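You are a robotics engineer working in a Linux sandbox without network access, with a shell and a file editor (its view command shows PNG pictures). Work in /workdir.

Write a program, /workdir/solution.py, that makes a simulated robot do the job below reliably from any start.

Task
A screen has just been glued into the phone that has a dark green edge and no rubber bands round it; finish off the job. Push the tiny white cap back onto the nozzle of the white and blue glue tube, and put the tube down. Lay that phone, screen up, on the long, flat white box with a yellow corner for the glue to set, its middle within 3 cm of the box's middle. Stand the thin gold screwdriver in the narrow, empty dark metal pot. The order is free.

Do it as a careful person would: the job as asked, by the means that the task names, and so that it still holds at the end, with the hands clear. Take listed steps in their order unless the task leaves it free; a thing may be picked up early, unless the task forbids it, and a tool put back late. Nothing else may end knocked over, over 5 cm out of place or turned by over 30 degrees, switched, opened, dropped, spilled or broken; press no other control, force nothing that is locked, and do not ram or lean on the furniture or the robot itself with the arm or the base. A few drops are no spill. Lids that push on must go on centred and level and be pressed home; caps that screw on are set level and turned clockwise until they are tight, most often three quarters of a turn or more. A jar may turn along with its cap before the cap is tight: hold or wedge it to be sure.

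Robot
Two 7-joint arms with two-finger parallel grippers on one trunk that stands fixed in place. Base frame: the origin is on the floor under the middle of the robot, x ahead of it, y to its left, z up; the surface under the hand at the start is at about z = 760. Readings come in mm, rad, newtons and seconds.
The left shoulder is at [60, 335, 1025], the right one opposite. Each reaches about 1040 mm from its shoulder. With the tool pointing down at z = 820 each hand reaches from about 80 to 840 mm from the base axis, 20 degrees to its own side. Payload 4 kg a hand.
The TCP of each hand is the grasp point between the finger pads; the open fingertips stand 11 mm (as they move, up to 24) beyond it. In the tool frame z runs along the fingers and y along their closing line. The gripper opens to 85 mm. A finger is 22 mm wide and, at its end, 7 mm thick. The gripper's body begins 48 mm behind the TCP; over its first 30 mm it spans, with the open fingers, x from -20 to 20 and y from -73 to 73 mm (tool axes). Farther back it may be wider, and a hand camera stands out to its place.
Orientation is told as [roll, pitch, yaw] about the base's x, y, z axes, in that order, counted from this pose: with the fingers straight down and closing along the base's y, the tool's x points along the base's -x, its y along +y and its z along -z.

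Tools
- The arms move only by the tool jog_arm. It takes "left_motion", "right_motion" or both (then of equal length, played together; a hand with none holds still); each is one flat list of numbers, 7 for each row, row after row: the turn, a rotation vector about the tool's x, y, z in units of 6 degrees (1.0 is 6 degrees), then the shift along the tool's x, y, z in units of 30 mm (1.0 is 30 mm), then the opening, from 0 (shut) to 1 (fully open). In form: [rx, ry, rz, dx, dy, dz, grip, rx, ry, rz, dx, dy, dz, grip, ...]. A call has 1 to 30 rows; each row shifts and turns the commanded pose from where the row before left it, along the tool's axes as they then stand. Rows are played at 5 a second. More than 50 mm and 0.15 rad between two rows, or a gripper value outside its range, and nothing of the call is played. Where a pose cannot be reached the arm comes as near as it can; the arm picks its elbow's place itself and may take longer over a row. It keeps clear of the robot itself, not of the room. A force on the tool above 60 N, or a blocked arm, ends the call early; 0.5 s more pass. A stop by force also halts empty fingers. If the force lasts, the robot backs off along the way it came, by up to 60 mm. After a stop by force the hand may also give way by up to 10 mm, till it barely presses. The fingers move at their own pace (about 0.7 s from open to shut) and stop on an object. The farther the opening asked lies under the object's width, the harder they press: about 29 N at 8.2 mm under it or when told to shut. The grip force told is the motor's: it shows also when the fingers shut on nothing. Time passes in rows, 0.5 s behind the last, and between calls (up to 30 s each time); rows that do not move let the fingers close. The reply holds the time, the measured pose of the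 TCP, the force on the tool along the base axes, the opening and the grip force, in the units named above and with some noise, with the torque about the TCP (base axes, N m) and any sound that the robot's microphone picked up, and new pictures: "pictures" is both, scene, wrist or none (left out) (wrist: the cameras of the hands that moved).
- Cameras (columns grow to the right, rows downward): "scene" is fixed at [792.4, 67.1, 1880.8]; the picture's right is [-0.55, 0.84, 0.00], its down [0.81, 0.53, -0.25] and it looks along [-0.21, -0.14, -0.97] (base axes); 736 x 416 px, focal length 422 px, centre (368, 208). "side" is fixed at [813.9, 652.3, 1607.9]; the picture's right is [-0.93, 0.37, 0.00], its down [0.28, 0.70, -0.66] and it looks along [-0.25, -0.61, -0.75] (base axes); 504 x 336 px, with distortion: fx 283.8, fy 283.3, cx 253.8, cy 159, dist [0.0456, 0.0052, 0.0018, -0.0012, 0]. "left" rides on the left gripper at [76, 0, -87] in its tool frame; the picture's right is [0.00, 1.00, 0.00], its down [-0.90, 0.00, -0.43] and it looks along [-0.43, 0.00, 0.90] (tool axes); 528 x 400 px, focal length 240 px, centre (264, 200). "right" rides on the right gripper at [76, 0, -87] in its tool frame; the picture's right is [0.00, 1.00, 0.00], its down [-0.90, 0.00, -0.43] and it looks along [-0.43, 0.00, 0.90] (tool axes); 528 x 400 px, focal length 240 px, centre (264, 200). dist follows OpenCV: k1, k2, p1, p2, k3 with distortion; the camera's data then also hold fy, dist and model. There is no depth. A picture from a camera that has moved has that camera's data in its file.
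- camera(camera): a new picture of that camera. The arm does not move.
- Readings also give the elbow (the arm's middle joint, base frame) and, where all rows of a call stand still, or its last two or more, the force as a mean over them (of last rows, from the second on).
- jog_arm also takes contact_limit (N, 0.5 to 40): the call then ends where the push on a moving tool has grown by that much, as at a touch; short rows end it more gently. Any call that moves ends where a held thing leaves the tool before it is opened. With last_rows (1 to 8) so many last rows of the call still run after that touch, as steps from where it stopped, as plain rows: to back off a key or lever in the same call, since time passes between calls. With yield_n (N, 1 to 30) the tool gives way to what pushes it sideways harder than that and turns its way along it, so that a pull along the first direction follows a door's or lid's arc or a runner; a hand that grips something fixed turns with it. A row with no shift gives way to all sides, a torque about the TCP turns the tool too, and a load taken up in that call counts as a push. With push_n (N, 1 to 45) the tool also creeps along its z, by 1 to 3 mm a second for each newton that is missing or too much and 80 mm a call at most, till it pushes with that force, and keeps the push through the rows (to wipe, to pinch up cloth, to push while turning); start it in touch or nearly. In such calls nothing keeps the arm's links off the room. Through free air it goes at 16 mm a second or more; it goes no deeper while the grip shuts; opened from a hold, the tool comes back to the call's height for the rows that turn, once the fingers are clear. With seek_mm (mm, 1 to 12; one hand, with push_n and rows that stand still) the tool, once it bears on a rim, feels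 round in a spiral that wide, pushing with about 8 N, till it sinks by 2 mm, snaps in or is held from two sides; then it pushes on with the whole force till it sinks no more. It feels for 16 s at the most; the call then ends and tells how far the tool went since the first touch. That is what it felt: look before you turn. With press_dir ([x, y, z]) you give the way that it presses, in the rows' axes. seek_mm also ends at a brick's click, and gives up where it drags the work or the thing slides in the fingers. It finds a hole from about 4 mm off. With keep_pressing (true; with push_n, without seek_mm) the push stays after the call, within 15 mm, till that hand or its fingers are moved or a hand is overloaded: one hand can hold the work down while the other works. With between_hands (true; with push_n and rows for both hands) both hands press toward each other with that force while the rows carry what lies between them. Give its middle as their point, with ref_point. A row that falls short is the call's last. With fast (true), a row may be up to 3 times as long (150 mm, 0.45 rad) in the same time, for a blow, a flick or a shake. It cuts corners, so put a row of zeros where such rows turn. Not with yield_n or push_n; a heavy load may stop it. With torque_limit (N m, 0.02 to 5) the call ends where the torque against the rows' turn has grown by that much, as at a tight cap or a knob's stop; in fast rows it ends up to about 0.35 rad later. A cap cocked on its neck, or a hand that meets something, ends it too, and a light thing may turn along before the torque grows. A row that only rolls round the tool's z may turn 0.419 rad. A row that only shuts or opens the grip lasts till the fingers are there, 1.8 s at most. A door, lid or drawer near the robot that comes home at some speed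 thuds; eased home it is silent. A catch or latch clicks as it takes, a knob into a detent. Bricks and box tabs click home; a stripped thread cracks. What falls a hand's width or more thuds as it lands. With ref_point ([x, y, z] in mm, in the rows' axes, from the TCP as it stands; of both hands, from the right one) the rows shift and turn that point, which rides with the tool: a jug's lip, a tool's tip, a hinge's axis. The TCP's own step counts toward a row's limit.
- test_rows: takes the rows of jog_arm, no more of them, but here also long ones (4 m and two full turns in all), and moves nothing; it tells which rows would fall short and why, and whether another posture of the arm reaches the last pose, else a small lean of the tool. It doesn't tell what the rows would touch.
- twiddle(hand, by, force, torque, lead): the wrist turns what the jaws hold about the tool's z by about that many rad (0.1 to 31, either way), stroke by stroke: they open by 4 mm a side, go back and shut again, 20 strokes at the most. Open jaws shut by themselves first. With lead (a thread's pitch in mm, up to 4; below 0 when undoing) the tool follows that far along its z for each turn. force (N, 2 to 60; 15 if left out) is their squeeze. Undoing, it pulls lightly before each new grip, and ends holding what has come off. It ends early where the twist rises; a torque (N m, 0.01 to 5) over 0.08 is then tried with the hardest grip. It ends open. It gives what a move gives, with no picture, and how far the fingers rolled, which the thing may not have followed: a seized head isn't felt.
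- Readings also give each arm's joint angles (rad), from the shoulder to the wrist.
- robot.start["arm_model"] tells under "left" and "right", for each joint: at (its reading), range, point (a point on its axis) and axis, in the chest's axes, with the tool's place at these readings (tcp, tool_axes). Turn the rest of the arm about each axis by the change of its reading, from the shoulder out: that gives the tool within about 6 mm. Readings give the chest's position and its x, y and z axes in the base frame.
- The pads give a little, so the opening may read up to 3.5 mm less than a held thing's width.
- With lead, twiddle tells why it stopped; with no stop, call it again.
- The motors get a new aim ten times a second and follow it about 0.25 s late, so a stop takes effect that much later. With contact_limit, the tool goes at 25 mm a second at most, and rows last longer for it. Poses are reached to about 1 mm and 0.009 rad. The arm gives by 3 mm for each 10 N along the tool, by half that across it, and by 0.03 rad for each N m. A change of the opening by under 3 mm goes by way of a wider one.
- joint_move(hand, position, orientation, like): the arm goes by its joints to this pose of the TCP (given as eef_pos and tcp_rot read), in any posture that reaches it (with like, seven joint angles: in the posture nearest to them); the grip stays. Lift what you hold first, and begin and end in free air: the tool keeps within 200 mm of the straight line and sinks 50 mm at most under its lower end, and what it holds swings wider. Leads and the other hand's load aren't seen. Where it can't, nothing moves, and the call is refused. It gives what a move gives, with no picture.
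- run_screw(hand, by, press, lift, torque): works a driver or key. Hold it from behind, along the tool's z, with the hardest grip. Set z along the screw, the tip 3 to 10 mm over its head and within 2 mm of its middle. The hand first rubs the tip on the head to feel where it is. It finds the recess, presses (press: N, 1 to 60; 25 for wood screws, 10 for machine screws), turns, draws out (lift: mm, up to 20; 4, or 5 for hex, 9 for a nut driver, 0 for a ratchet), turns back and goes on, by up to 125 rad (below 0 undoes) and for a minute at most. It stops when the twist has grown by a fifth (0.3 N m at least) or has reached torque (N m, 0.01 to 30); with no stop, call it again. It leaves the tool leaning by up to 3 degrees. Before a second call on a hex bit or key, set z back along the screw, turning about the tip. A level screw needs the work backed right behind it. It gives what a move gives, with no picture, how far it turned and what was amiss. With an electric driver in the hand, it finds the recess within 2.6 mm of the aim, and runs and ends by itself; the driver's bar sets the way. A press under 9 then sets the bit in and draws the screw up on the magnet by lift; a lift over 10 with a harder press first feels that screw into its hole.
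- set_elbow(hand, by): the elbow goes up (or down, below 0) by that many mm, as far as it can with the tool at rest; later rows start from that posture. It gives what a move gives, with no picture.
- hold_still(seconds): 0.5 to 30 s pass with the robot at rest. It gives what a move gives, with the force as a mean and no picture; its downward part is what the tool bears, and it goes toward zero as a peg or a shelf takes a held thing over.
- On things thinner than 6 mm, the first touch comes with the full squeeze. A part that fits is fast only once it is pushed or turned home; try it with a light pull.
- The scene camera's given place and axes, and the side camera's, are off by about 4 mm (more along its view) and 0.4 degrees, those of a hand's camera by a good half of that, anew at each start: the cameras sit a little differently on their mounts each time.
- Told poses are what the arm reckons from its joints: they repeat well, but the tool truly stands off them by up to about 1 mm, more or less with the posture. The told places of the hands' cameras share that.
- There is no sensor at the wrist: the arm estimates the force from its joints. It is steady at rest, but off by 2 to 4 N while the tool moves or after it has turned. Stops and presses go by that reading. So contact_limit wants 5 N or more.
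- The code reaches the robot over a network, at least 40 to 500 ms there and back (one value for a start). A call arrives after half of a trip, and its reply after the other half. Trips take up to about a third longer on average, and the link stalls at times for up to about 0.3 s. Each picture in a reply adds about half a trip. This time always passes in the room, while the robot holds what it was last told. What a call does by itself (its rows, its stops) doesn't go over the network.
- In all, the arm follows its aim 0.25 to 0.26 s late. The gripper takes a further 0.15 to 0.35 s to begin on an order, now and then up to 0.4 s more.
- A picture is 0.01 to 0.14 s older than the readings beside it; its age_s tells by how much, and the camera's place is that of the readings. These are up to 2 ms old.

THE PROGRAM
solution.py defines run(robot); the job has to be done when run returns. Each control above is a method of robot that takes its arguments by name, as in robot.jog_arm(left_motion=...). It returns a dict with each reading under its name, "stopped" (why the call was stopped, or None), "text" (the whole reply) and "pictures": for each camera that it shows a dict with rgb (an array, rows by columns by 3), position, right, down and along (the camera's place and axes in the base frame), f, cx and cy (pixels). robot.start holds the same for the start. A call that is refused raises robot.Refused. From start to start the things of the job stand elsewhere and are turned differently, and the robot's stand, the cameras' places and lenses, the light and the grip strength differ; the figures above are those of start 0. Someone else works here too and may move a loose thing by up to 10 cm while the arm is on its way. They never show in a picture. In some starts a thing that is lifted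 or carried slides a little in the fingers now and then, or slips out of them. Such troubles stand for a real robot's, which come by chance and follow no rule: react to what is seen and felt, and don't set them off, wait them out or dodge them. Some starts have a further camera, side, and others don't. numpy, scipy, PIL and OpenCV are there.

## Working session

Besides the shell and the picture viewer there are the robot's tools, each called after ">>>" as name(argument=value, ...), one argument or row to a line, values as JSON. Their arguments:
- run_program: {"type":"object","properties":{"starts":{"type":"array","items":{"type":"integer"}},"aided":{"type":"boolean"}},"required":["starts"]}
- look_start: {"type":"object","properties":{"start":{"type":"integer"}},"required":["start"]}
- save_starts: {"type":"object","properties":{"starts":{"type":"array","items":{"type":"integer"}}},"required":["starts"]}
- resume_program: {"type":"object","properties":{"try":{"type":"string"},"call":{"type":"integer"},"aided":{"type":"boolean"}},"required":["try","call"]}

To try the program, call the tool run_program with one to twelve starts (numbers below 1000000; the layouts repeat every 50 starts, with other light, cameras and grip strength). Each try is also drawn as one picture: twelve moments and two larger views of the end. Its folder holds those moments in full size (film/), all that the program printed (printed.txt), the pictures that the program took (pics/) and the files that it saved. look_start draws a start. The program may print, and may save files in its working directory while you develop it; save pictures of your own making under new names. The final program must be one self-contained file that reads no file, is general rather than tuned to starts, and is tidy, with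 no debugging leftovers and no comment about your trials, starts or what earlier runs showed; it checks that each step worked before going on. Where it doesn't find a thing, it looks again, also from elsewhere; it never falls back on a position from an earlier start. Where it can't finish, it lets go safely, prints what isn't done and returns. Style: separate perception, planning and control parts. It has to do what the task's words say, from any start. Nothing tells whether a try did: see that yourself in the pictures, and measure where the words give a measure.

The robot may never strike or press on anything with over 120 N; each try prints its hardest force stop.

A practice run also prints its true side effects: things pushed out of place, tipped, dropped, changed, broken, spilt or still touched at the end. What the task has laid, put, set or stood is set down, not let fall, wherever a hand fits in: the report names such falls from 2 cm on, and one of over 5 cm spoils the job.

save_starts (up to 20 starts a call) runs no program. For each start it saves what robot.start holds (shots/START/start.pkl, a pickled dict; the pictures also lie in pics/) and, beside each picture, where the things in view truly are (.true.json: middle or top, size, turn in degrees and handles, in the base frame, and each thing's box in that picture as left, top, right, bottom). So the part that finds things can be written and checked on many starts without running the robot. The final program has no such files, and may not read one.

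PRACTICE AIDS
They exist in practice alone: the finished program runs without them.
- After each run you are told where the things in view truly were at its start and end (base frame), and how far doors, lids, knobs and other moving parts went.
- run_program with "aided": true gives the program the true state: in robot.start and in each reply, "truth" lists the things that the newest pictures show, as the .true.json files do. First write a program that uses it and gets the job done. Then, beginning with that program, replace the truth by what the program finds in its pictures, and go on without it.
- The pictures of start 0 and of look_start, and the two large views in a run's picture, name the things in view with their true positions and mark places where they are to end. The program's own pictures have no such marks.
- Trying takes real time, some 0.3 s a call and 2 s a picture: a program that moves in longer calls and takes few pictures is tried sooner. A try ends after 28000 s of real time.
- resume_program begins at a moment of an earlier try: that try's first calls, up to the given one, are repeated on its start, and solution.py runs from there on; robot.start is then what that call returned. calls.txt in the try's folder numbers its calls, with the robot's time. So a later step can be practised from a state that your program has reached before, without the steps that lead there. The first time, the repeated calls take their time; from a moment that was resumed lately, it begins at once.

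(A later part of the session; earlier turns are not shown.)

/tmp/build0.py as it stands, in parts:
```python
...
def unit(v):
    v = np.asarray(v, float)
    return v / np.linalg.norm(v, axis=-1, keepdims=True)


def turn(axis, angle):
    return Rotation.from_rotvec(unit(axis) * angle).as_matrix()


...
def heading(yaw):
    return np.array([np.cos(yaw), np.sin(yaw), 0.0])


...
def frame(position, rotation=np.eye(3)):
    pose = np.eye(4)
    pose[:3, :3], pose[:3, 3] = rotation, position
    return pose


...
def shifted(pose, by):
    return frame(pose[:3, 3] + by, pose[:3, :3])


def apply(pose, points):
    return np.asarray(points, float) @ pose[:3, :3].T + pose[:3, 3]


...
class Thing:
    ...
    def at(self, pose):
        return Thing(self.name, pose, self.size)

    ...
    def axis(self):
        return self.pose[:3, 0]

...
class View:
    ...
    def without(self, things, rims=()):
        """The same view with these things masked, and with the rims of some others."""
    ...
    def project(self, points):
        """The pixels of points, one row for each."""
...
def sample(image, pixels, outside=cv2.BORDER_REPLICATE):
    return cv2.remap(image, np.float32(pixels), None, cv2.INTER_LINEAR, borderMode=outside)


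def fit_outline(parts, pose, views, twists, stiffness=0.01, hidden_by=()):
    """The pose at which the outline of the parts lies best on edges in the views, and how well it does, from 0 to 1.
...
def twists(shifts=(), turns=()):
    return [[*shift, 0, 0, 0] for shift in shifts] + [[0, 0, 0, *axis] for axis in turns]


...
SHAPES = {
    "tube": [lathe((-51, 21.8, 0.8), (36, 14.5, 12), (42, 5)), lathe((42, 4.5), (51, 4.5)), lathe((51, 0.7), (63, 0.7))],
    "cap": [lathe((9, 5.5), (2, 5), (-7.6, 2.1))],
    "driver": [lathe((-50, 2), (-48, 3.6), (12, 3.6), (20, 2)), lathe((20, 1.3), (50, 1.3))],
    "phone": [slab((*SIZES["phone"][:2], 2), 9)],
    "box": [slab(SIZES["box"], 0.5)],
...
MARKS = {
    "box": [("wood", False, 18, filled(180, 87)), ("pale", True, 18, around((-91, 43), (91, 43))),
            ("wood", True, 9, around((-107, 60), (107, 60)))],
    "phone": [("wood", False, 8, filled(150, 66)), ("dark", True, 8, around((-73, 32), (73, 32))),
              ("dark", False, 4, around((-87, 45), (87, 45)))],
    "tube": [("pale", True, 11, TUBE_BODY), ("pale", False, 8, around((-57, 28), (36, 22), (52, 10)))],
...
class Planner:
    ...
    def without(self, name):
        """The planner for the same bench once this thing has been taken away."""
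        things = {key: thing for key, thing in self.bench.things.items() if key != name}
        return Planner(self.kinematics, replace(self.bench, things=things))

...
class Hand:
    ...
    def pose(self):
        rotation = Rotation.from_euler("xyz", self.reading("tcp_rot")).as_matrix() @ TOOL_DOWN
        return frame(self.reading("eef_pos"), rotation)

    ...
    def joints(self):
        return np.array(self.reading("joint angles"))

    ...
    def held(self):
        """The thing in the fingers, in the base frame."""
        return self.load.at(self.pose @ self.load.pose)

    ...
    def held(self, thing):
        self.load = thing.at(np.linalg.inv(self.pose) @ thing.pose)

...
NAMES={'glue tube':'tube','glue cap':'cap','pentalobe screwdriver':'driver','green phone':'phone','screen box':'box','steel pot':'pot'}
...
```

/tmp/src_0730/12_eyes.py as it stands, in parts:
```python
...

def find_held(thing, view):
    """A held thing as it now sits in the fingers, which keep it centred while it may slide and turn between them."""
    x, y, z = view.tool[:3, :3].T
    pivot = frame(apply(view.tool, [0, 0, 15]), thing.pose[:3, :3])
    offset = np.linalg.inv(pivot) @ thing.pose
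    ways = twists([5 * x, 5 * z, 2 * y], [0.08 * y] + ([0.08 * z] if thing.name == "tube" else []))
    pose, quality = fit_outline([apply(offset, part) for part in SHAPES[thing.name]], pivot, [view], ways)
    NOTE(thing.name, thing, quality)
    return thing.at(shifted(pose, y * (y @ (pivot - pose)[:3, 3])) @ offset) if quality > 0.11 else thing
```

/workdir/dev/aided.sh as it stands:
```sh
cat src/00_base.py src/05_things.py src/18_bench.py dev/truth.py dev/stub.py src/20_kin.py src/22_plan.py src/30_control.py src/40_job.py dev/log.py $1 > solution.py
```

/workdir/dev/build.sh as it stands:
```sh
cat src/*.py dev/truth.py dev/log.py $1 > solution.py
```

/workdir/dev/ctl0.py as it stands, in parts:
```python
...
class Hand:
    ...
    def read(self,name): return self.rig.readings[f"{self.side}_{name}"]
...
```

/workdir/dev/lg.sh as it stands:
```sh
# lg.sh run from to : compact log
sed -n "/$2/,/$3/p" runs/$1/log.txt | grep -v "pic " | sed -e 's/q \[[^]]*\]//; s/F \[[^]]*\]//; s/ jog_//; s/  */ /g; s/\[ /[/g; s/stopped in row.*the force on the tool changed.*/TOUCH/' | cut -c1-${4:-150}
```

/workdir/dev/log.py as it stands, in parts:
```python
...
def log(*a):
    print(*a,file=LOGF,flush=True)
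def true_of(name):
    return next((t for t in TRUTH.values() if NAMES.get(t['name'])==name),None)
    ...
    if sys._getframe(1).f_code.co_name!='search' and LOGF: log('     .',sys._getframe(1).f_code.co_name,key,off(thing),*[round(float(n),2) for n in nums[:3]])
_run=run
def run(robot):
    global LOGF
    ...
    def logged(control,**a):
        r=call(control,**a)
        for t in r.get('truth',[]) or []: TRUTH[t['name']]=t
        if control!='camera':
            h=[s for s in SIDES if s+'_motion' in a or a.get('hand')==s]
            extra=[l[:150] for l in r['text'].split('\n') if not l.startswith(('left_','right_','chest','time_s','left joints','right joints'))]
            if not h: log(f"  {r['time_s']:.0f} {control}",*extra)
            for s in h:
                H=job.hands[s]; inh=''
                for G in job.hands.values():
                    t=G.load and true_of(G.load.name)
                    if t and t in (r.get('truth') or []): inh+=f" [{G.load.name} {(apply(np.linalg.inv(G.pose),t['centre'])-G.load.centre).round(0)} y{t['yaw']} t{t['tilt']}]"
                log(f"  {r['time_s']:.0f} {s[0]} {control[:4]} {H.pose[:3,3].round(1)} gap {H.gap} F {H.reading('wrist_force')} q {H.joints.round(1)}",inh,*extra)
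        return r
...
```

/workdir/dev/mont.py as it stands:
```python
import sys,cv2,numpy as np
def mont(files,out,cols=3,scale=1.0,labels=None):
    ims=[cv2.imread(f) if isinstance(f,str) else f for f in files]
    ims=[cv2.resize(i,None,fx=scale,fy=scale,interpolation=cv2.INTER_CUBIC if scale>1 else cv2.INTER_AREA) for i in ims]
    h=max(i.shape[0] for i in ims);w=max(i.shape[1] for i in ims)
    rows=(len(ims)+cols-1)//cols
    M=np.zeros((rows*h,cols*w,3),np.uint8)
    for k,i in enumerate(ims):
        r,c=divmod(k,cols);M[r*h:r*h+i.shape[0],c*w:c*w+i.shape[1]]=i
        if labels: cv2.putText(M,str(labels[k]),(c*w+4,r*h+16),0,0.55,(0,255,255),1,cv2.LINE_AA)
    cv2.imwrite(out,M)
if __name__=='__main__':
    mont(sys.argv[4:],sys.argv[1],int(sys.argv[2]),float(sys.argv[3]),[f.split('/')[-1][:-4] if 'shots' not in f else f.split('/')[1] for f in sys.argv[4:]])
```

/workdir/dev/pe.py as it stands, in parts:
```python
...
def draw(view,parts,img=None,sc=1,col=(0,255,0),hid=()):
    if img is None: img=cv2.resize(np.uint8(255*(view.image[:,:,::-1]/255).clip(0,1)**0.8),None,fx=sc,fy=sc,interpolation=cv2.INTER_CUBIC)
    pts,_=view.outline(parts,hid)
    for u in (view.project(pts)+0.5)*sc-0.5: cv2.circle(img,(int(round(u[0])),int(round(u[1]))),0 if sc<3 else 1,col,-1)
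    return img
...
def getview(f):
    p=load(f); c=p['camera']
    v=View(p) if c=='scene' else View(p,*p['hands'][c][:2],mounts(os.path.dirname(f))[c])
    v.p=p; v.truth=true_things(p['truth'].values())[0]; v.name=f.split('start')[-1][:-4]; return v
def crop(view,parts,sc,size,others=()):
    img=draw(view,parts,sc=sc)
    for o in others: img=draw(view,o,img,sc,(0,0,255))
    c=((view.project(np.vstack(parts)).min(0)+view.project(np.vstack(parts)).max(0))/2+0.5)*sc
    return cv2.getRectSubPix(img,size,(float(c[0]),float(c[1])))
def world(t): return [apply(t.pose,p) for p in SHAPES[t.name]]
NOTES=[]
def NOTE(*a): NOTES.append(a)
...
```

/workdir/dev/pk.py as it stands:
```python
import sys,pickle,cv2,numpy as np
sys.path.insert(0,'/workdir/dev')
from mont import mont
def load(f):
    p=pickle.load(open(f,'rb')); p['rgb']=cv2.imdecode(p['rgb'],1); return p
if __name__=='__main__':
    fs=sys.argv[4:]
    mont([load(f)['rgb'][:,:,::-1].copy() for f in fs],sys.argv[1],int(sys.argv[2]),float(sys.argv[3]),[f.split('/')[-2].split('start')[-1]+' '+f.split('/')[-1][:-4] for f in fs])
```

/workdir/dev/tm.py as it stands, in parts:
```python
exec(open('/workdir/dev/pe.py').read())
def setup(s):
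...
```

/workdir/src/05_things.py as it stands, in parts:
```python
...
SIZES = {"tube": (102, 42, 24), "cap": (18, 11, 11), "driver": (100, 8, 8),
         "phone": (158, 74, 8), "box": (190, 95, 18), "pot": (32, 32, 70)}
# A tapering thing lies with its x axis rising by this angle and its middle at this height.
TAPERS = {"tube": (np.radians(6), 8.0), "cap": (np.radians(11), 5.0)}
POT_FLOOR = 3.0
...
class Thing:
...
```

```bash
cd /workdir; sed -n '/PICK cap right lean 5/,$p' runs/024_start27/log.txt | grep -v "pic " | sed -e 's/q \[[^]]*\]//; s/ jog_//; s/  */ /g; s/\[ /[/g; s/stopped in row.*the force on the tool changed.*/TOUCH/' | cut -c1-170 | tail -62
```

```text
 363 r [674.8 60.2 821.6] gap 10.9 F [1.1, 0.3, -1.5] [tube [1. 0. -2.] y-88.0 t90] [cap [-2. -0. 1.] y-89.0 t88]
 364 l [770.5 88. 817.5] gap 38.1 F [3.3, 0.3, -1.5] [tube [1. 0. -2.] y-88.0 t89] [cap [-2. 0. 2.] y-89.0 t88]
 . find_held cap [680. 73. 809.] err [2. -1. 1.1] yaw -1/1 tilt 45/88 0.32
 . find_held tube [765. 73. 809.] err [-1.1 -2.1 -1.3] yaw -179/-178 tilt 60/89 0.3
 366 r [684. 55.1 827.3] gap 10.9 F [0.4, 0.6, -0.9] [tube [1. 0. -2.] y-88.0 t89] [cap [-1. 0. 0.] y-90.0 t88]
 369 r [712.7 59.7 826. ] gap 10.9 F [0.2, -0.2, -0.3] [tube [1. 0. -3.] y-89.0 t91] [cap [-1. 0. -1.] y-89.0 t87] TOUCH
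HOLDS 
 370 r [708.1 58.9 826.7] gap 10.9 F [-0.6, 0.2, -0.3] [tube [1. 0. -3.] y-89.0 t91] [cap [-0. 0. 0.] y-89.0 t87]
 372 r [712.5 60. 826.4] gap 10.9 F [-1.1, -0.2, -0.2] [tube [1. 0. -3.] y-89.0 t91] [cap [-1. 1. -1.] y-89.0 t87]
HOLDS False []
 374 r [676. 55.3 828.1] gap 10.9 F [-0.2, -0.7, 0.0] [tube [1. 0. -3.] y-89.0 t91] [cap [-1. 0. -0.] y-89.0 t88]
 375 l [771.2 88.2 817.3] gap 38.1 F [3.0, -0.6, -1.2] [tube [1. 0. -3.] y-88.0 t90] [cap [-1. -0. -1.] y-89.0 t88]
 . find_held cap [680. 69. 814.] err [0.7 0.3 -0.4] yaw -1/1 tilt 45/88 0.29
 . find_held tube [766. 72. 808.] err [-0.2 -2.6 -1.6] yaw -177/-178 tilt 60/90 0.29
 377 r [684. 61.3 820.9] gap 10.9 F [0.0, 0.7, 0.3] [tube [0. -0. -3.] y-88.0 t90] [cap [-1. 0. 0.] y-89.0 t88]
 380 r [713.9 65.9 819.3] gap 10.9 F [-1.3, 0.1, 0.3] [tube [0. 0. -3.] y-91.0 t92] [cap [-0. 0. 0.] y-89.0 t87] TOUCH
HOLDS 
 381 r [709. 65.4 819.2] gap 10.9 F [-0.8, -0.2, 0.0] [tube [1. 0. -3.] y-91.0 t92] [cap [-1. 0. 0.] y-89.0 t87]
 382 r [713.4 64.7 818.7] gap 10.9 F [-0.2, -0.3, 0.6] [tube [0. 0. -3.] y-91.0 t92] [cap [-1. 0. -0.] y-89.0 t87]
HOLDS False []
 384 r [675.6 60.6 821.7] gap 10.9 F [-0.4, -0.3, 0.7] [tube [0. 0. -3.] y-91.0 t92] [cap [-1. 0. -0.] y-89.0 t88]
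 386 l [771.2 87.7 817.7] gap 38.1 F [2.9, -0.6, -0.5] [tube [0. 0. -3.] y-89.0 t91] [cap [-1. 1. 0.] y-89.0 t88]
 . find_held cap [680. 74. 807.] err [0.5 0.2 0.5] yaw -1/1 tilt 45/88 0.33
 . find_held tube [766. 72. 808.] err [-0.1 -2.4 -1.6] yaw -178/-179 tilt 60/91 0.29
 387 r [682.9 53.7 819.3] gap 10.9 F [-1.0, -0.1, 0.7] [tube [1. 1. -3.] y-89.0 t91] [cap [-0. -1. -0.] y-88.0 t90]
 390 r [715.3 58.8 816.4] gap 10.9 F [0.9, -0.8, -1.2] [tube [1. -0. -2.] y-92.0 t94] [cap [-1. -1. -0.] y-87.0 t89] TOUCH
HOLDS 
 391 r [711.4 58.3 816.9] gap 10.9 F [0.1, 0.1, -0.5] [tube [1. 0. -1.] y-92.0 t94] [cap [-0. 0. -0.] y-87.0 t89]
 393 r [715.4 58.2 816.9] gap 10.9 F [-0.9, 1.0, 0.3] [tube [1. 0. -2.] y-92.0 t94] [cap [-0. 0. -0.] y-87.0 t89]
HOLDS False []
 395 r [676. 53.8 820.1] gap 10.9 F [-0.2, 1.0, 2.0] [tube [0. -0. -2.] y-92.0 t94] [cap [-0. -0. 0.] y-88.0 t90]
 396 l [771.7 88.4 817.5] gap 38.1 F [2.1, 0.2, 0.0] [tube [1. 0. -1.] y-90.0 t93] [cap [-0. -0. -0.] y-88.0 t90]
 . find_held cap [680. 68. 806.] err [0.5 -0.2 -0.5] yaw 1/2 tilt 45/90 0.33
 . find_held tube [766. 72. 808.] err [-0.8 -0.7 -0.8] yaw 180/-180 tilt 60/93 0.3
 398 r [684.3 53.1 821.9] gap 10.9 F [-0.2, 0.9, 0.3] [tube [1. -0. -3.] y-90.0 t93] [cap [-1. 0. -0.] y-83.0 t92]
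 400 r [713.8 60.1 821.5] gap 10.9 F [-0.2, -1.6, 0.8] [tube [1. 0. -4.] y-91.0 t93] [cap [-0. -0. -1.] y-82.0 t91] heard: snap TOUCH
HOLDS 
 402 r [711. 58.3 821.5] gap 10.9 F [3.4, -0.6, -1.6] [tube [2. -0. -3.] y-90.0 t93] [cap [-0. 0. -1.] y-83.0 t91]
 403 hold_still
 404 r [713.3 59.9 822.1] gap 10.9 F [0.9, 1.2, -0.1] [tube [2. 1. -3.] y-90.0 t93] [cap [-0. 0. -0.] y-83.0 t91]
HOLDS True ['snap']
 406 r [713.3 59.9 822.1] gap 24.3 F [-0.1, 1.3, 0.2] [tube [2. 1. -3.] y-91.0 t93]
 408 r [653.2 61.8 823.6] gap 24.3 F [-0.7, 1.7, -1.4] [tube [2. 1. -3.] y-90.0 t93]
 413 r [439.9 -430.5 1000.5] gap 24.3 F [0.7, 1.4, -0.5] [tube [2. 1. -3.] y-90.0 t93]
 415 r [440.1 -430.3 1000.5] gap 85.1 F [0.9, 1.3, -0.7] [tube [2. 1. -3.] y-90.0 t93]
PUT 
 420 l [692.8 110.5 814.9] gap 37.8 F [-0.8, -1.0, 0.3] [tube [1. 0. -3.] y178.0 t85]
 422 l [693.8 110.6 785.4] gap 37.8 F [0.1, 0.3, -0.7] [tube [1. 0. -4.] y178.0 t85]
 424 l [693.6 110.6 785.8] gap 56.0 F [-1.2, 0.4, -0.1] 
 426 l [693.4 110.2 846.4] gap 56.0 F [1.4, -0.1, -2.1] 
Traceback (most recent call last):
 File "solution.py", line 1768, in run
 try: job.run()
 ~~~~~~~^^
 File "solution.py", line 1667, in run
 step()
 ~~~~^^
 File "solution.py", line 1774, in cap_tube
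 ct(); raise ValueError('stop')
 ^^^^^^^^^^^^^^^^^^^^^^^^
ValueError: stop
```

```bash
cd /workdir; cat > /tmp/v3.py <<'E'
exec(open('dev/pe.py').read())
ims=[]
for f in sys.argv[1:]:
    v=getview(f)
    img=np.uint8(255*(v.p['rgb'][:,:,::-1]/255)**0.75)
    img=cv2.resize(img[60:360,114:414],None,fx=2,fy=2,interpolation=cv2.INTER_CUBIC)
    cv2.putText(img,v.name,(2,14),0,0.5,(0,255,0),1); ims.append(img)
n=2
cv2.imwrite('/tmp/a.png',np.vstack([np.hstack(ims[i:i+n]+[ims[0]*0]*(n-len(ims[i:i+n]))) for i in range(0,len(ims),n)]))
E
python3 /tmp/v3.py runs/024_start27/034*.pkl runs/024_start27/035*.pkl $(ls runs/023_start23/*regard_load*.pkl | sed -n 2,3p)
```

```text
(no output)
```

View /tmp/a.png

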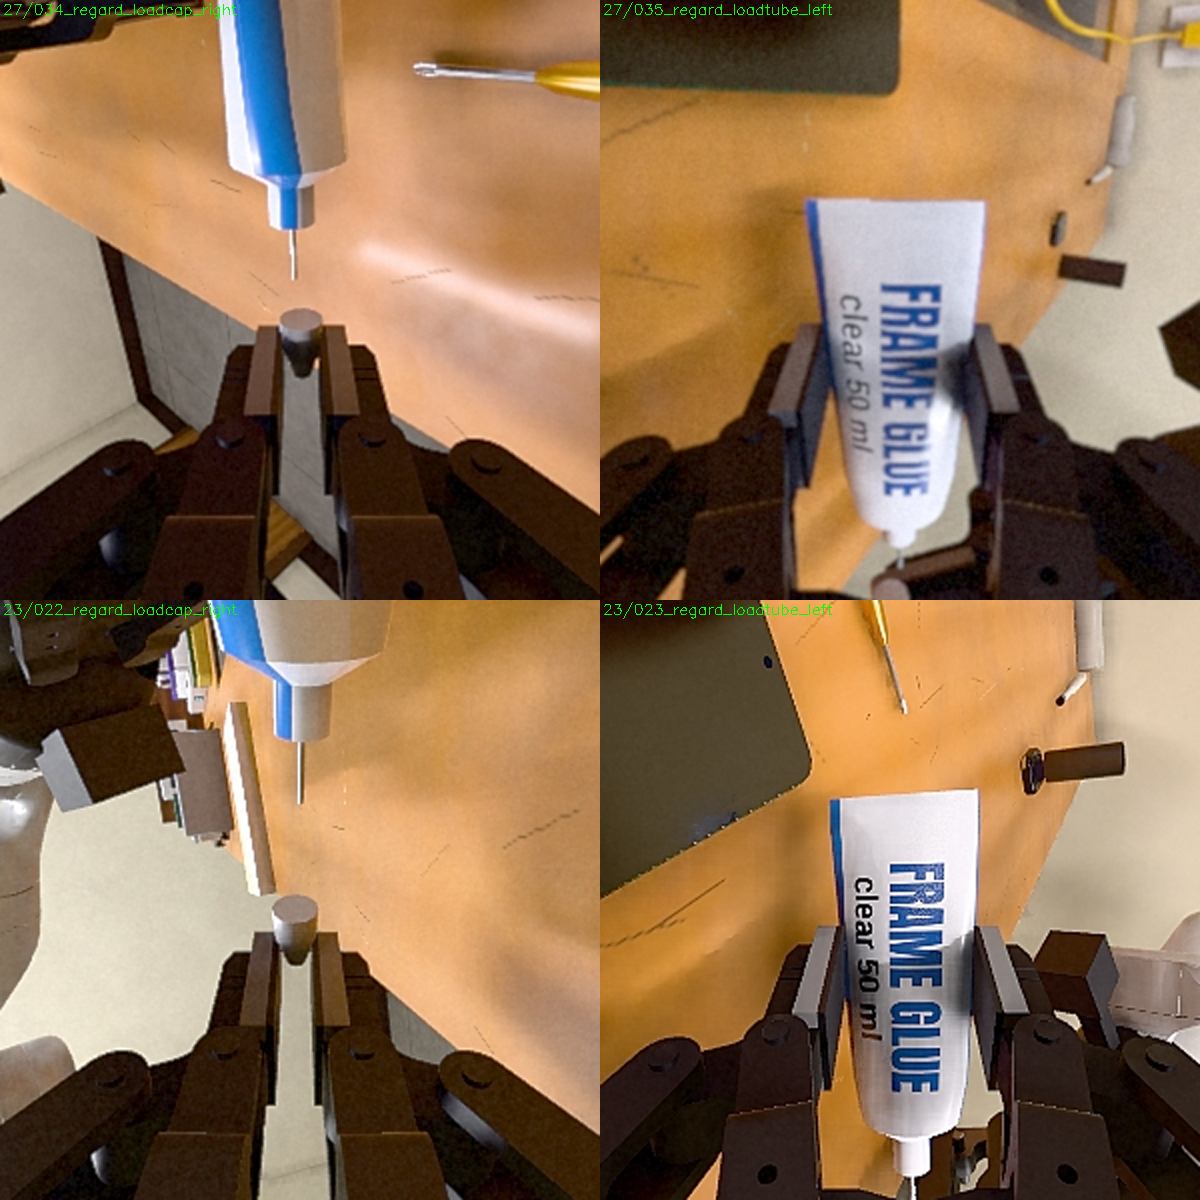

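```bash
cd /workdir; f() { grep -v "pic " | sed -e 's/q \[[^]]*\]//; s/ jog_//; s/  */ /g; s/\[ /[/g; s/stopped in row.*the force on the tool changed.*/TOUCH/' | cut -c1-190; }; sed -n '/PICK cap right lean 0/,/RECOVER/p' runs/024_start27/log.txt | f | tail -32;  sed -n '/PICK cap right/,/RECOVER/p' runs/023_start23/log.txt | f | tail -24
```

```text
PICK cap right lean 0
 161 r [667.3 -265. 842.4] gap 23.7 F [-0.3, 0.2, 0.3] [tube [-1. -0. 0.] y-88.0 t89]
 . find_again cap [670. -260. 765.] err [0.8 -0.4 0. ] yaw 61/-126 tilt 11/93 0.98 0.47 0.0
 162 r [667.4 -264.4 806. ] gap 23.7 F [-0.3, 1.3, -0.6] [tube [-1. 0. 0.] y-88.0 t89]
 . find_again cap [670. -260. 765.] err [1. -0.1 0. ] yaw 62/-126 tilt 11/93 0.98 0.42 2.0
 165 r [668.4 -264.5 783.7] gap 23.7 F [0.1, -0.8, 3.7] [tube [-1. -0. 0.] y-89.0 t89]
 167 r [668.1 -263.4 784.3] gap 10.9 F [-0.9, 0.5, 4.6] [tube [-1. -0. 0.] y-89.0 t89]
 169 r [667.9 -264.6 817. ] gap 10.9 F [0.4, -1.3, 0.2] [tube [-1. 0. 0.] y-89.0 t89] [cap [0. 0. -1.] y142.0 t94]
 . find_held cap [670. -261. 798.] err [-0.3 -0.3 -1.3] yaw 62/-128 tilt 11/94 0.35
 172 r [656. -101.5 821.4] gap 10.2 F [0.1, -1.9, -0.2] [tube [-1. 0. 0.] y-89.0 t89] [cap [1. -0. 2.] y94.0 t85]
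 . find_held cap [660. -90. 810.] err [-0.8 -1.8 1.6] yaw -0/-176 tilt 45/85 0.27
 . find_held tube [770. -90. 809.] err [0.8 0.2 0.1] yaw 180/-179 tilt 45/89 0.4
 175 r [683.7 -103.2 821.3] gap 10.2 F [-0.6, -2.1, 1.0] [tube [0. -0. -2.] y-89.0 t89] [cap [-2. -0. 2.] y93.0 t85]
 178 r [718.2 -100.1 818.7] gap 10.2 F [-2.0, -0.6, 0.0] [tube [-0. 0. -1.] y-89.0 t93] [cap [-2. 0. 2.] y94.0 t88] TOUCH
HOLDS 
 179 r [713.9 -101. 818.7] gap 10.2 F [0.3, -0.4, -0.4] [tube [0. -0. -1.] y-89.0 t93] [cap [-3. 0. 2.] y94.0 t88]
 180 r [718.3 -100.2 819. ] gap 10.2 F [-0.8, -1.1, -0.1] [tube [0. -0. -1.] y-89.0 t93] [cap [-2. 0. 2.] y94.0 t88]
HOLDS False []
 182 r [675.8 -103.5 822.3] gap 10.2 F [1.5, 0.8, 0.3] [tube [0. 0. -1.] y-89.0 t93] [cap [-2. -0. 2.] y92.0 t89]
 184 l [773.1 -79. 820.6] gap 37.8 F [2.6, -0.7, -1.4] [tube [-0. 0. -1.] y-88.0 t92] [cap [-2. -0. 2.] y92.0 t89]
 . find_held cap [683. -91. 810.] err [2.4 -1.3 0.6] yaw -1/-178 tilt 45/89 0.27
 . find_held tube [768. -91. 808.] err [-0.5 -1.2 -0.5] yaw -179/-178 tilt 45/92 0.39
 186 r [685.2 -111.7 822.3] gap 10.2 F [0.7, 1.4, 0.4] [tube [0. -0. -2.] y-88.0 t92] [cap [-1. -0. 1.] y95.0 t90]
 188 r [717.6 -107.2 819.9] gap 10.2 F [-2.9, 0.4, -0.4] [tube [1. -0. -0.] y-89.0 t96] [cap [-1. 1. 1.] y97.0 t89] TOUCH
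HOLDS 
 190 r [713.2 -107.8 819.9] gap 10.2 F [0.3, -1.4, -1.3] [tube [1. 0. -0.] y-89.0 t96] [cap [-1. 0. 1.] y97.0 t89]
 192 r [717.4 -107.2 819.4] gap 10.2 F [-3.4, 0.5, -1.2] [tube [1. 0. 0.] y-89.0 t96] [cap [-2. 0. 0.] y97.0 t89]
HOLDS False []
 194 r [677.7 -112.4 823.1] gap 0.0 F [0.3, 0.5, 0.9] [tube [1. 0. -0.] y-89.0 t96] [cap [101. 33. 18.] y108.0 t93] stopped in row 8 (right hand): the held thing left the tool; the commanded
 196 r [655.5 -102. 821.7] gap 0.0 F [-0.1, -0.3, 1.1] [tube [1. 0. -0.] y-89.0 t96]
RECOVER the cap is not in the fingers
 255 r [743.8 -243.7 807.6] gap 24.4 F [1.2, 1.5, -2.2] [tube [-1. 0. 1.] y-115.0 t89]
 . find_again cap [742. -242. 765.] err [-2.1 0.5 0. ] yaw 151/-29 tilt 11/93 0.98 0.47 0.0
 258 r [744.4 -243.9 785. ] gap 24.4 F [-0.3, 0.5, 3.0] [tube [-1. 0. 1.] y-115.0 t89]
 260 r [744.7 -243.7 784.8] gap 10.8 F [-2.4, -0.6, 5.3] [tube [-1. 0. 1.] y-115.0 t89]
 262 r [744. -244.3 818.2] gap 10.8 F [-1.0, -1.3, 0.1] [tube [-1. 0. 1.] y-115.0 t89] [cap [-1. 1. 1.] y-115.0 t94]
 . find_held cap [741. -243. 798.] err [-1.6 1.2 0.4] yaw 151/-25 tilt 11/94 0.44
 267 r [571.4 -130.4 833.4] gap 9.6 F [0.5, -3.2, 2.1] [tube [-1. 0. 1.] y-115.0 t89] [cap [5. 0. -0.] y157.0 t93]
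 271 r [657.1 34. 816. ] gap 9.6 F [-0.4, -0.1, 2.6] [tube [-1. 0. 1.] y-114.0 t89] [cap [5. -0. 0.] y-115.0 t90]
 . find_held cap [668. 49. 811.] err [-4.9 1.3 0. ] yaw -31/-25 tilt 75/90 0.12
 . find_held tube [763. -5. 809.] err [1.3 0.8 0.3] yaw 150/156 tilt 60/89 0.37
 274 r [691. 22.6 818. ] gap 9.6 F [-2.1, -0.5, 1.8] [tube [-0. 0. 1.] y-114.0 t88] [cap [10. 0. 5.] y-101.0 t87]
 277 r [712.5 14.7 816.3] gap 9.6 F [-1.7, -0.2, -0.3] [tube [-0. -0. 2.] y-115.0 t90] [cap [10. -0. 5.] y-97.0 t86] TOUCH
HOLDS 
 278 r [708.6 16.1 816. ] gap 9.6 F [2.9, 0.0, -0.3] [tube [-0. -0. 2.] y-115.0 t90] [cap [10. 0. 5.] y-97.0 t86]
 280 r [712.3 14.4 816.2] gap 9.6 F [-3.0, -1.2, -1.2] [tube [-1. -1. 1.] y-115.0 t90] [cap [10. -1. 5.] y-97.0 t86]
HOLDS False []
 282 r [683.4 26.9 817.7] gap 9.2 F [-0.1, -0.8, 0.2] [tube [-0. -1. 2.] y-115.0 t90] [cap [11. 0. 5.] y-103.0 t87]
 283 l [767.1 9.6 818.4] gap 35.6 F [2.0, 1.3, -2.9] [tube [-0. -0. 1.] y-114.0 t89] [cap [11. 0. 5.] y-103.0 t87]
 . find_held cap [689. 39. 814.] err [-11.4 -0.8 2.4] yaw -43/-13 tilt 75/87 0.12
 . find_held tube [762. -5. 810.] err [0.2 0.9 0.7] yaw 154/156 tilt 61/89 0.39
 286 r [688.3 18.8 817.7] gap 9.2 F [-1.1, 1.4, 0.3] [tube [-1. -0. 0.] y-114.0 t89] [cap [9. 0. 7.] y-103.0 t87]
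 288 r [704.6 14. 816.6] gap 0.0 F [0.5, -3.3, -2.1] [tube [0. -1. 2.] y-112.0 t90] [cap [61. 23. 84.] y29.0 t111] TOUCH
 291 r [657.5 33.8 815.9] gap 0.0 F [1.2, 0.6, -0.2] [tube [0. -0. 1.] y-112.0 t90]
RECOVER the cap is not in the fingers
```

```bash
cd /workdir; python3 - <<'E'
import re
def sub(f,a,b):
    s=open(f).read(); assert s.count(a)==1,(f,a,s.count(a)); open(f,'w').write(s.replace(a,b))
sub('src/05_things.py','"cap": (np.radians(11), 5.0)','"cap": (np.radians(5), 5.0)')
sub('dev/log.py',"_run=run\n",'''def true_axis(t,belief):
    y,ti=np.radians([t['yaw'],t['tilt']])
    return max([heading(y+s*np.pi/2)*np.sin(ti)+Z*u*np.cos(ti) for s in (1,-1) for u in (1,-1)],key=lambda a:a@belief+0*a[2])
def miss(job):
    L,R=job.hands['left'],job.hands['right']; t,c=true_of('tube'),true_of('cap')
    if not(L.load and R.load and t and c): return ''
    def ax(t,b,sg):
        y,ti=np.radians([t['yaw'],t['tilt']])
        return max([heading(y+s*np.pi/2)*np.sin(ti)+sg*Z*np.cos(ti) for s in (1,-1)],key=lambda a:a@b)
    ta=ax(t,L.held.axis,1); ca=ax(c,R.held.axis,-1)
    d=np.array(c['centre'])+9*ca-np.array(t['centre'])-51*ta
    if np.linalg.norm(d)>70: return ''
    y=unit(R.pose[:3,1]-ta*(ta@R.pose[:3,1]))
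    return f" MISS {np.array([d@np.cross(ta,y),d@y,d@ta]).round(1)} ang {np.degrees(np.arccos(min(1,-ta@ca))):.0f}"
_run=run
''')
sub('dev/log.py',"q {H.joints.round(1)}\",inh,*extra)","q {H.joints.round(1)}\",inh+miss(job),*extra)")
E
cat > /tmp/t5.py <<'E'
exec(open('dev/pe.py').read())
np.set_printoptions(precision=1,suppress=True,linewidth=200)
for r in sys.argv[1:]:
  for f in sorted(glob.glob('runs/'+r+'/*regard_load*.pkl')):
    v=getview(f); ld=v.p['hands'][v.p['camera']][2]; t=Thing(ld[0],v.tool@ld[1],SIZES[ld[0]])
    tt=[x for x in v.p['truth'].values() if NAMES.get(x['name'])==ld[0]][0]
    print(v.name[:20],v.gap,'true',apply(np.linalg.inv(v.tool),tt['centre']),'belief',ld[1][:3,3],'axis',t.axis*100,tt['yaw'],tt['tilt'])
E
python3 /tmp/t5.py 022_start8 023_start23 024_start27; python3 -c "
import pickle,sys;sys.path.insert(0,'dev')
from pk import load
p=load('runs/024_start27/034_regard_loadcap_right.pkl');print([x for x in p['truth'].values() if 'glue' in x['name']])"
```

```text
8/012_regard_loadcap 10.9 true [ 5.  -0.7 19.4] belief [ 4.1  0.  19.2] axis [15.9 96.9 19.1] 149.0 93
8/013_regard_loadcap 10.9 true [ 4.6 -0.7 18.7] belief [ 5.8 -0.  17.5] axis [100.    0.2  -0.3] 100.0 83
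8/014_regard_loadtub 37.6 true [-5.8 -0.1 14.9] belief [-5.3  0.  15.1] axis [-100.     0.2    0.4] -88.0 89
23/021_regard_loadca 10.8 true [ 2.8 -0.2 20. ] belief [ 4.8 -0.  19.5] axis [-86.   47.4  18.9] -115.0 94
23/022_regard_loadca 9.6 true [11.2 -0.3 18.7] belief [ 6.2 -0.  18.5] axis [ 86.5 -50.1  -0.2] -115.0 90
23/023_regard_loadtu 35.6 true [-5.4  0.4 18.1] belief [-4.1 -0.  17.2] axis [-86.8  49.6   0. ] -114.0 89
23/024_regard_loadca 9.2 true [11.6  0.2 18.5] belief [ 0.9 -0.  13.7] axis [ 85.2 -52.1  -5.4] -103.0 87
23/025_regard_loadtu 35.6 true [-5.1 -0.  18.2] belief [-4.9  0.2 17.1] axis [-85.1  52.3   5.8] -114.0 89
27/012_regard_loadca 10.9 true [ 4.1  0.1 18. ] belief [ 3.7 -0.  19.3] axis [46.3 86.5 19.4] 142.0 94
27/013_regard_loadca 10.2 true [ 7.9 -0.2 18. ] belief [ 6.7 -0.  15.8] axis [100.   -0.2   0.1] 94.0 85
27/014_regard_loadtu 38.1 true [-6.  0. 15.] belief [-5.2 -0.  14.9] axis [-100.     0.5   -0.1] -89.0 89
27/015_regard_loadca 10.2 true [ 7.8 -0.5 17.9] belief [10.  -0.  16.2] axis [100.   -0.1  -1.7] 92.0 89
27/016_regard_loadtu 37.8 true [-5.7 -0.4 15.5] belief [-6.3  0.1 16.6] axis [-100.    -0.3    2.1] -88.0 92
27/031_regard_loadca 10.9 true [ 3.9  0.4 19.2] belief [ 4.4  0.  20.6] axis [-0.2 98.2 19.1] 2.0 94
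27/032_regard_loadca 10.9 true [ 4.4  0.3 20. ] belief [ 6.   0.  18.1] axis [100.   -0.2   0.2] -87.0 88
27/033_regard_loadtu 38.1 true [-7.   0.8 14.4] belief [-5.1  0.  14.9] axis [-100.     0.1    0.7] -87.0 89
27/034_regard_loadca 10.9 true [ 4.2  0.1 19.5] belief [ 6.1  0.  17.9] axis [100.   -1.   -1.4] -89.0 88
27/035_regard_loadtu 38.1 true [-6.   0.1 14.5] belief [-7.3  0.  16.8] axis [-100.     1.     1.2] -88.0 89
27/036_regard_loadca 10.9 true [ 4.4 -0.  19.1] belief [ 5.2  0.  19.6] axis [100.   -0.2  -2.5] -89.0 88
27/037_regard_loadtu 38.1 true [-6.7  0.2 14.5] belief [-7.2  0.1 17.5] axis [-100.     0.4    3. ] -88.0 90
27/038_regard_loadca 10.9 true [ 4.8  0.5 19.4] belief [ 5.3  0.  19.2] axis [100.    0.4  -2.8] -89.0 88
27/039_regard_loadtu 38.1 true [-6.7  0.2 15.1] belief [-7.2  0.1 18. ] axis [-100.    -0.1    2.1] -89.0 91
27/040_regard_loadca 10.9 true [ 4.8 -0.5 19.5] belief [ 5.3  0.  19.7] axis [100.    0.8   0.5] -88.0 90
27/041_regard_loadtu 38.1 true [-6.5  0.3 17. ] belief [-7.4 -0.  17.9] axis [-100.    -0.8   -0.6] -90.0 93
[{'name': 'glue tube', 'centre': [766.0, 75.0, 810.0], 'size': [42.0, 24.0, 102.0], 'yaw': -88.0, 'tilt': 89, 'foot_top_z': [786.0, 835.0]}, {'name': 'glue cap', 'centre': [678.0, 74.0, 808.0], 'size': [11.0, 11.0, 18.0], 'yaw': -89.0, 'tilt': 88, 'foot_top_z': [800.0, 816.0]}]
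```

```bash
cd /workdir; python3 - <<'E'
def sub(f,a,b):
    s=open(f).read(); assert s.count(a)==1,(f,a,s.count(a)); open(f,'w').write(s.replace(a,b))
s=open('src/12_eyes.py').read()
s=s[:s.index('def find_held')]+'''def find_held(thing, tool, views):
    """A held thing as it now sits in the fingers, which keep it centred while it may slide and turn between them."""
    x, y, z = tool[:3, :3].T
    pivot = frame(apply(tool, [0, 0, 15]), thing.pose[:3, :3])
    offset = np.linalg.inv(pivot) @ thing.pose
    if thing.name == "cap":
        # A cone is squeezed out along its axis.
        ways = twists([8 * thing.axis, 2 * y], [0.05 * y])
    else:
        ways = twists([5 * x, 5 * z, 2 * y], [0.08 * y] + [0.08 * z] * (thing.name == "tube"))
    pose, quality = fit_outline([apply(offset, part) for part in SHAPES[thing.name]], pivot, views, ways)
    NOTE(thing.name, thing.at(pose @ offset), quality)
    if quality < (0.16 if thing.name == "cap" else 0.11):
        return thing
    return thing.at(shifted(pose, y * (y @ (pivot - pose)[:3, 3])) @ offset)


'''
open('src/12_eyes.py','w').write(s)
E
cat > dev/tj.py <<'E'
"""join test: tj.py runs"""
exec(open('/workdir/dev/pe.py').read())
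np.set_printoptions(precision=1,suppress=True,linewidth=200)
ims=[];N=[]
def tr(v,name): return [x for x in v.p['truth'].values() if NAMES.get(x['name'])==name][0]
def tax(t,b,sg):
    y,ti=np.radians([t['yaw'],t['tilt']])
    return max([heading(y+s*np.pi/2)*np.sin(ti)+sg*Z*np.cos(ti) for s in (1,-1)],key=lambda a:a@b)
for r in sys.argv[1].split(','):
  fs=sorted(glob.glob('runs/'+r+'/*.pkl')); cap0=tube0=None
  for k,f in enumerate(fs):
    if 'check' in f: cap0=tube0=None
    if not ('regard_loadcap' in f or 'regard_pair_right' in f): continue
    v=getview(f); H=v.p['hands']; R=v.tool[:3,:3]
    if cap0 is None: cap0=H['right'][2][1].copy(); cap0[:3,:3]=cap0[:3,:3] if 'OLD' not in os.environ or abs(cap0[2,0])>.7 else cap0[:3,:3]@turn(Y,np.radians(6))
    cap=Thing('cap',v.tool@cap0,SIZES['cap']); fd=find_held(cap,v.tool,[v]); q=NOTES[-1][2]; t=tr(v,'cap')
    def err(th,t,sg,L): return (th.centre+th.axis*L-np.array(t['centre'])-tax(t,th.axis,sg)*L)@R
    line=f"{v.name[:6]} cap {err(cap,t,-1,9)} -> {err(fd,t,-1,9)} q {q:.2f}"; cap0=np.linalg.inv(v.tool)@fd.pose
    img=crop(v,world(fd),4,(200,240),[world(cap)])
    if k+1<len(fs) and ('loadtube' in fs[k+1] or 'pair_left' in fs[k+1]):
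        w=getview(fs[k+1]); t=tr(w,'tube')
        if tube0 is None: tube0=H['left'][2][1]
        tube=Thing('tube',w.tool@tube0,SIZES['tube'])
        one=find_held(tube,w.tool,[w]); q1=NOTES[-1][2]
        two=find_held(tube,w.tool,[w,v.without([fd])]); q2=NOTES[-1][2]; tube0=np.linalg.inv(w.tool)@two.pose
        line+=f" | tube {err(tube,t,1,51)} one {err(one,t,1,51)} {q1:.2f} two {err(two,t,1,51)} {q2:.2f}"
        ims+=[crop(v,world(two)[1:],3,(300,400),[world(fd)]),crop(w,world(two),1.6,(300,400))]; N+=[v.name[:6]]*2
    print(line)
mont(ims[:16],'/tmp/a.png',4,1,N)
E
OLD=1 python3 dev/tj.py 022_start8,023_start23,024_start27
```

```text
8/012_ cap [-0.3 -2.6 -0.5] -> [ 0.4 -2.6 -0.6] q 0.36
8/013_ cap [ 0.1  1.5 -0.6] -> [ 0.2  1.5 -0.6] q 0.35 | tube [ 0.8 -1.1  1.4] one [ 0.3 -0.8 -0.4] 0.37 two [ 0.4 -1.  -0.1] 0.35
23/021 cap [ 1.9  0.8 -0.7] -> [ 2.7  0.8 -0.8] q 0.44
23/022 cap [-5.7  0.5  0.3] -> [-5.7  0.5  0.3] q 0.11 | tube [ 1.9 -1.1  6.2] one [ 1.3 -4.3  6.6] 0.37 two [ 0.7 -0.4  2.6] 0.32
23/024 cap [-6.1  0.6 -1.7] -> [ 0.   0.6 -2.7] q 0.36 | tube [ 0.3 -0.7  2.6] one [ 0.5 -3.4  4.3] 0.39 two [0.1 0.5 0.6] 0.30
27/012 cap [-0.3 -1.6  1.1] -> [ 0.5 -1.6  1.2] q 0.34
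27/013 cap [-3.4  0.1  1. ] -> [0.4 0.1 0.7] q 0.26 | tube [ 1.  -0.3  1.4] one [-0.1  1.1  0.8] 0.40 two [0.6 0.1 0.7] 0.36
27/015 cap [0.6 0.7 1.5] -> [0.2 0.7 1.4] q 0.27 | tube [-0.1 -3.  -1.4] one [-0.7  2.1 -1.4] 0.39 two [ 0.   1.2 -1.3] 0.34
27/031 cap [ 0.4 -0.2  1.2] -> [ 0.5 -0.2  1.3] q 0.37
27/032 cap [ 0.1 -0.2  0.6] -> [ 0.1 -0.2  0.6] q 0.27 | tube [ 2.  -1.   2.9] one [-0.   0.4  2.4] 0.28 two [ 0.7 -0.7  2.2] 0.28
27/034 cap [ 0.3 -0.1  1.3] -> [ 0.5 -0.1  1.3] q 0.32 | tube [-0.3 -0.1  1. ] one [-0.8  1.7  0.2] 0.30 two [0.1 0.1 1.3] 0.28
27/036 cap [0.3 0.1 1.8] -> [0.1 0.1 1.8] q 0.28 | tube [ 0.8 -0.8  0.8] one [ 0.1  1.1 -0. ] 0.29 two [1.  0.2 0.1] 0.27
27/038 cap [-0.3 -0.5  1.5] -> [-0.1 -0.5  1.5] q 0.32 | tube [ 0.9 -0.3 -0.9] one [-0.3  2.1 -0.5] 0.29 two [0.6 0.6 0.1] 0.28
27/040 cap [-0.1  0.6  1.3] -> [-0.2  0.6  1.2] q 0.33 | tube [ 0.  -1.6 -1.2] one [-1.   4.7 -3.6] 0.30 two [ 0.2  3.  -2.4] 0.28
```

```bash
cd /workdir; grep -n "is_still_there" runs/01[78]*/log.txt | cut -c1-170; cat > /tmp/t6.py <<'E'
exec(open('dev/pe.py').read())
ims=[];N=[]
for f in sorted(glob.glob('runs/018*/*regard_loadphone*.pkl')+glob.glob('runs/017*/*regard_loadphone*.pkl'))[:6]:
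    v=getview(f); ld=v.p['hands'][v.p['camera']][2]; t=Thing(ld[0],v.tool@ld[1],SIZES[ld[0]]); box=Thing('box',v.p['bench']['box'],SIZES['box'])
    w=v.without([t]); img=draw(v,world(box)); img[w.open<.5]//=2
    cue,_,h,pts=MARKS['box'][1]; P=apply(box.pose,np.insert(pts,2,9,1)); px=v.project(P); op=sample(w.open,px[None],cv2.BORDER_CONSTANT)[0]
    for u,o in zip(px,op): cv2.circle(img,(int(u[0]),int(u[1])),1,(0,0,255) if o>.5 else (255,0,0),-1)
    ims.append(img);N.append(v.name[:6]+' %.1f'%op.sum())
mont(ims,'/tmp/a.png',3,0.8,N)
E
python3 /tmp/t6.py
```

```text
runs/017_start25/log.txt:119:     . is_still_there pot [761. -98. 795.] err [1. 0. 0.] yaw -0/57 tilt 0/0 1.0 0.3 0.0
runs/017_start25/log.txt:125:     . is_still_there pot [761. -98. 795.] err [1. 0. 0.] yaw -0/57 tilt 0/0 1.0 0.36 0.0
runs/017_start25/log.txt:182:     . is_still_there box [674. 390. 769.] err [0.9 0.5 0. ] yaw 54/54 tilt 0/0 0.81 0.36 0.0
runs/017_start26/log.txt:95:     . is_still_there pot [ 763. -178.  795.] err [-0.8 -0.3  0. ] yaw -0/-85 tilt 0/0 1.0 0.23 0.0
runs/017_start26/log.txt:101:     . is_still_there pot [ 763. -178.  795.] err [-0.8 -0.3  0. ] yaw -0/-85 tilt 0/0 1.0 0.33 0.0
runs/017_start26/log.txt:121:     . is_still_there box [615. 347. 769.] err [-0.8 -0.9  0. ] yaw 124/-56 tilt nan/0 1.0 0.43 0.0
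runs/017_start28/log.txt:97:     . is_still_there pot [ 763. -126.  795.] err [ 1.3 -2.6  0. ] yaw -0/-147 tilt 0/0 0.97 0.2 0.0
runs/017_start28/log.txt:103:     . is_still_there pot [ 763. -126.  795.] err [ 1.3 -2.6  0. ] yaw -0/-147 tilt 0/0 1.0 0.43 0.0
runs/017_start28/log.txt:164:     . is_still_there box [695. 446. 769.] err [ 2.7 -0.1  0. ] yaw 17/-163 tilt 0/0 1.0 0.37 0.0
runs/018_start23/log.txt:310:     . is_still_there pot [ 700. -402.  795.] err [-0.5 -0.2  0. ] yaw -0/105 tilt 0/0 1.0 0.3 0.0
runs/018_start23/log.txt:315:     . is_still_there pot [ 700. -402.  795.] err [-0.5 -0.2  0. ] yaw -0/105 tilt 0/0 1.0 0.36 0.0
runs/018_start23/log.txt:399:     . is_still_there box [712. 456. 769.] err [1.6 0.4 0. ] yaw 7/-173 tilt 0/0 0.0 0.38 0.0
runs/018_start23/log.txt:538:     . is_still_there box [712. 457. 769.] err [1.5 0.7 0. ] yaw 7/-173 tilt 0/0 1.0 0.44 0.0
```

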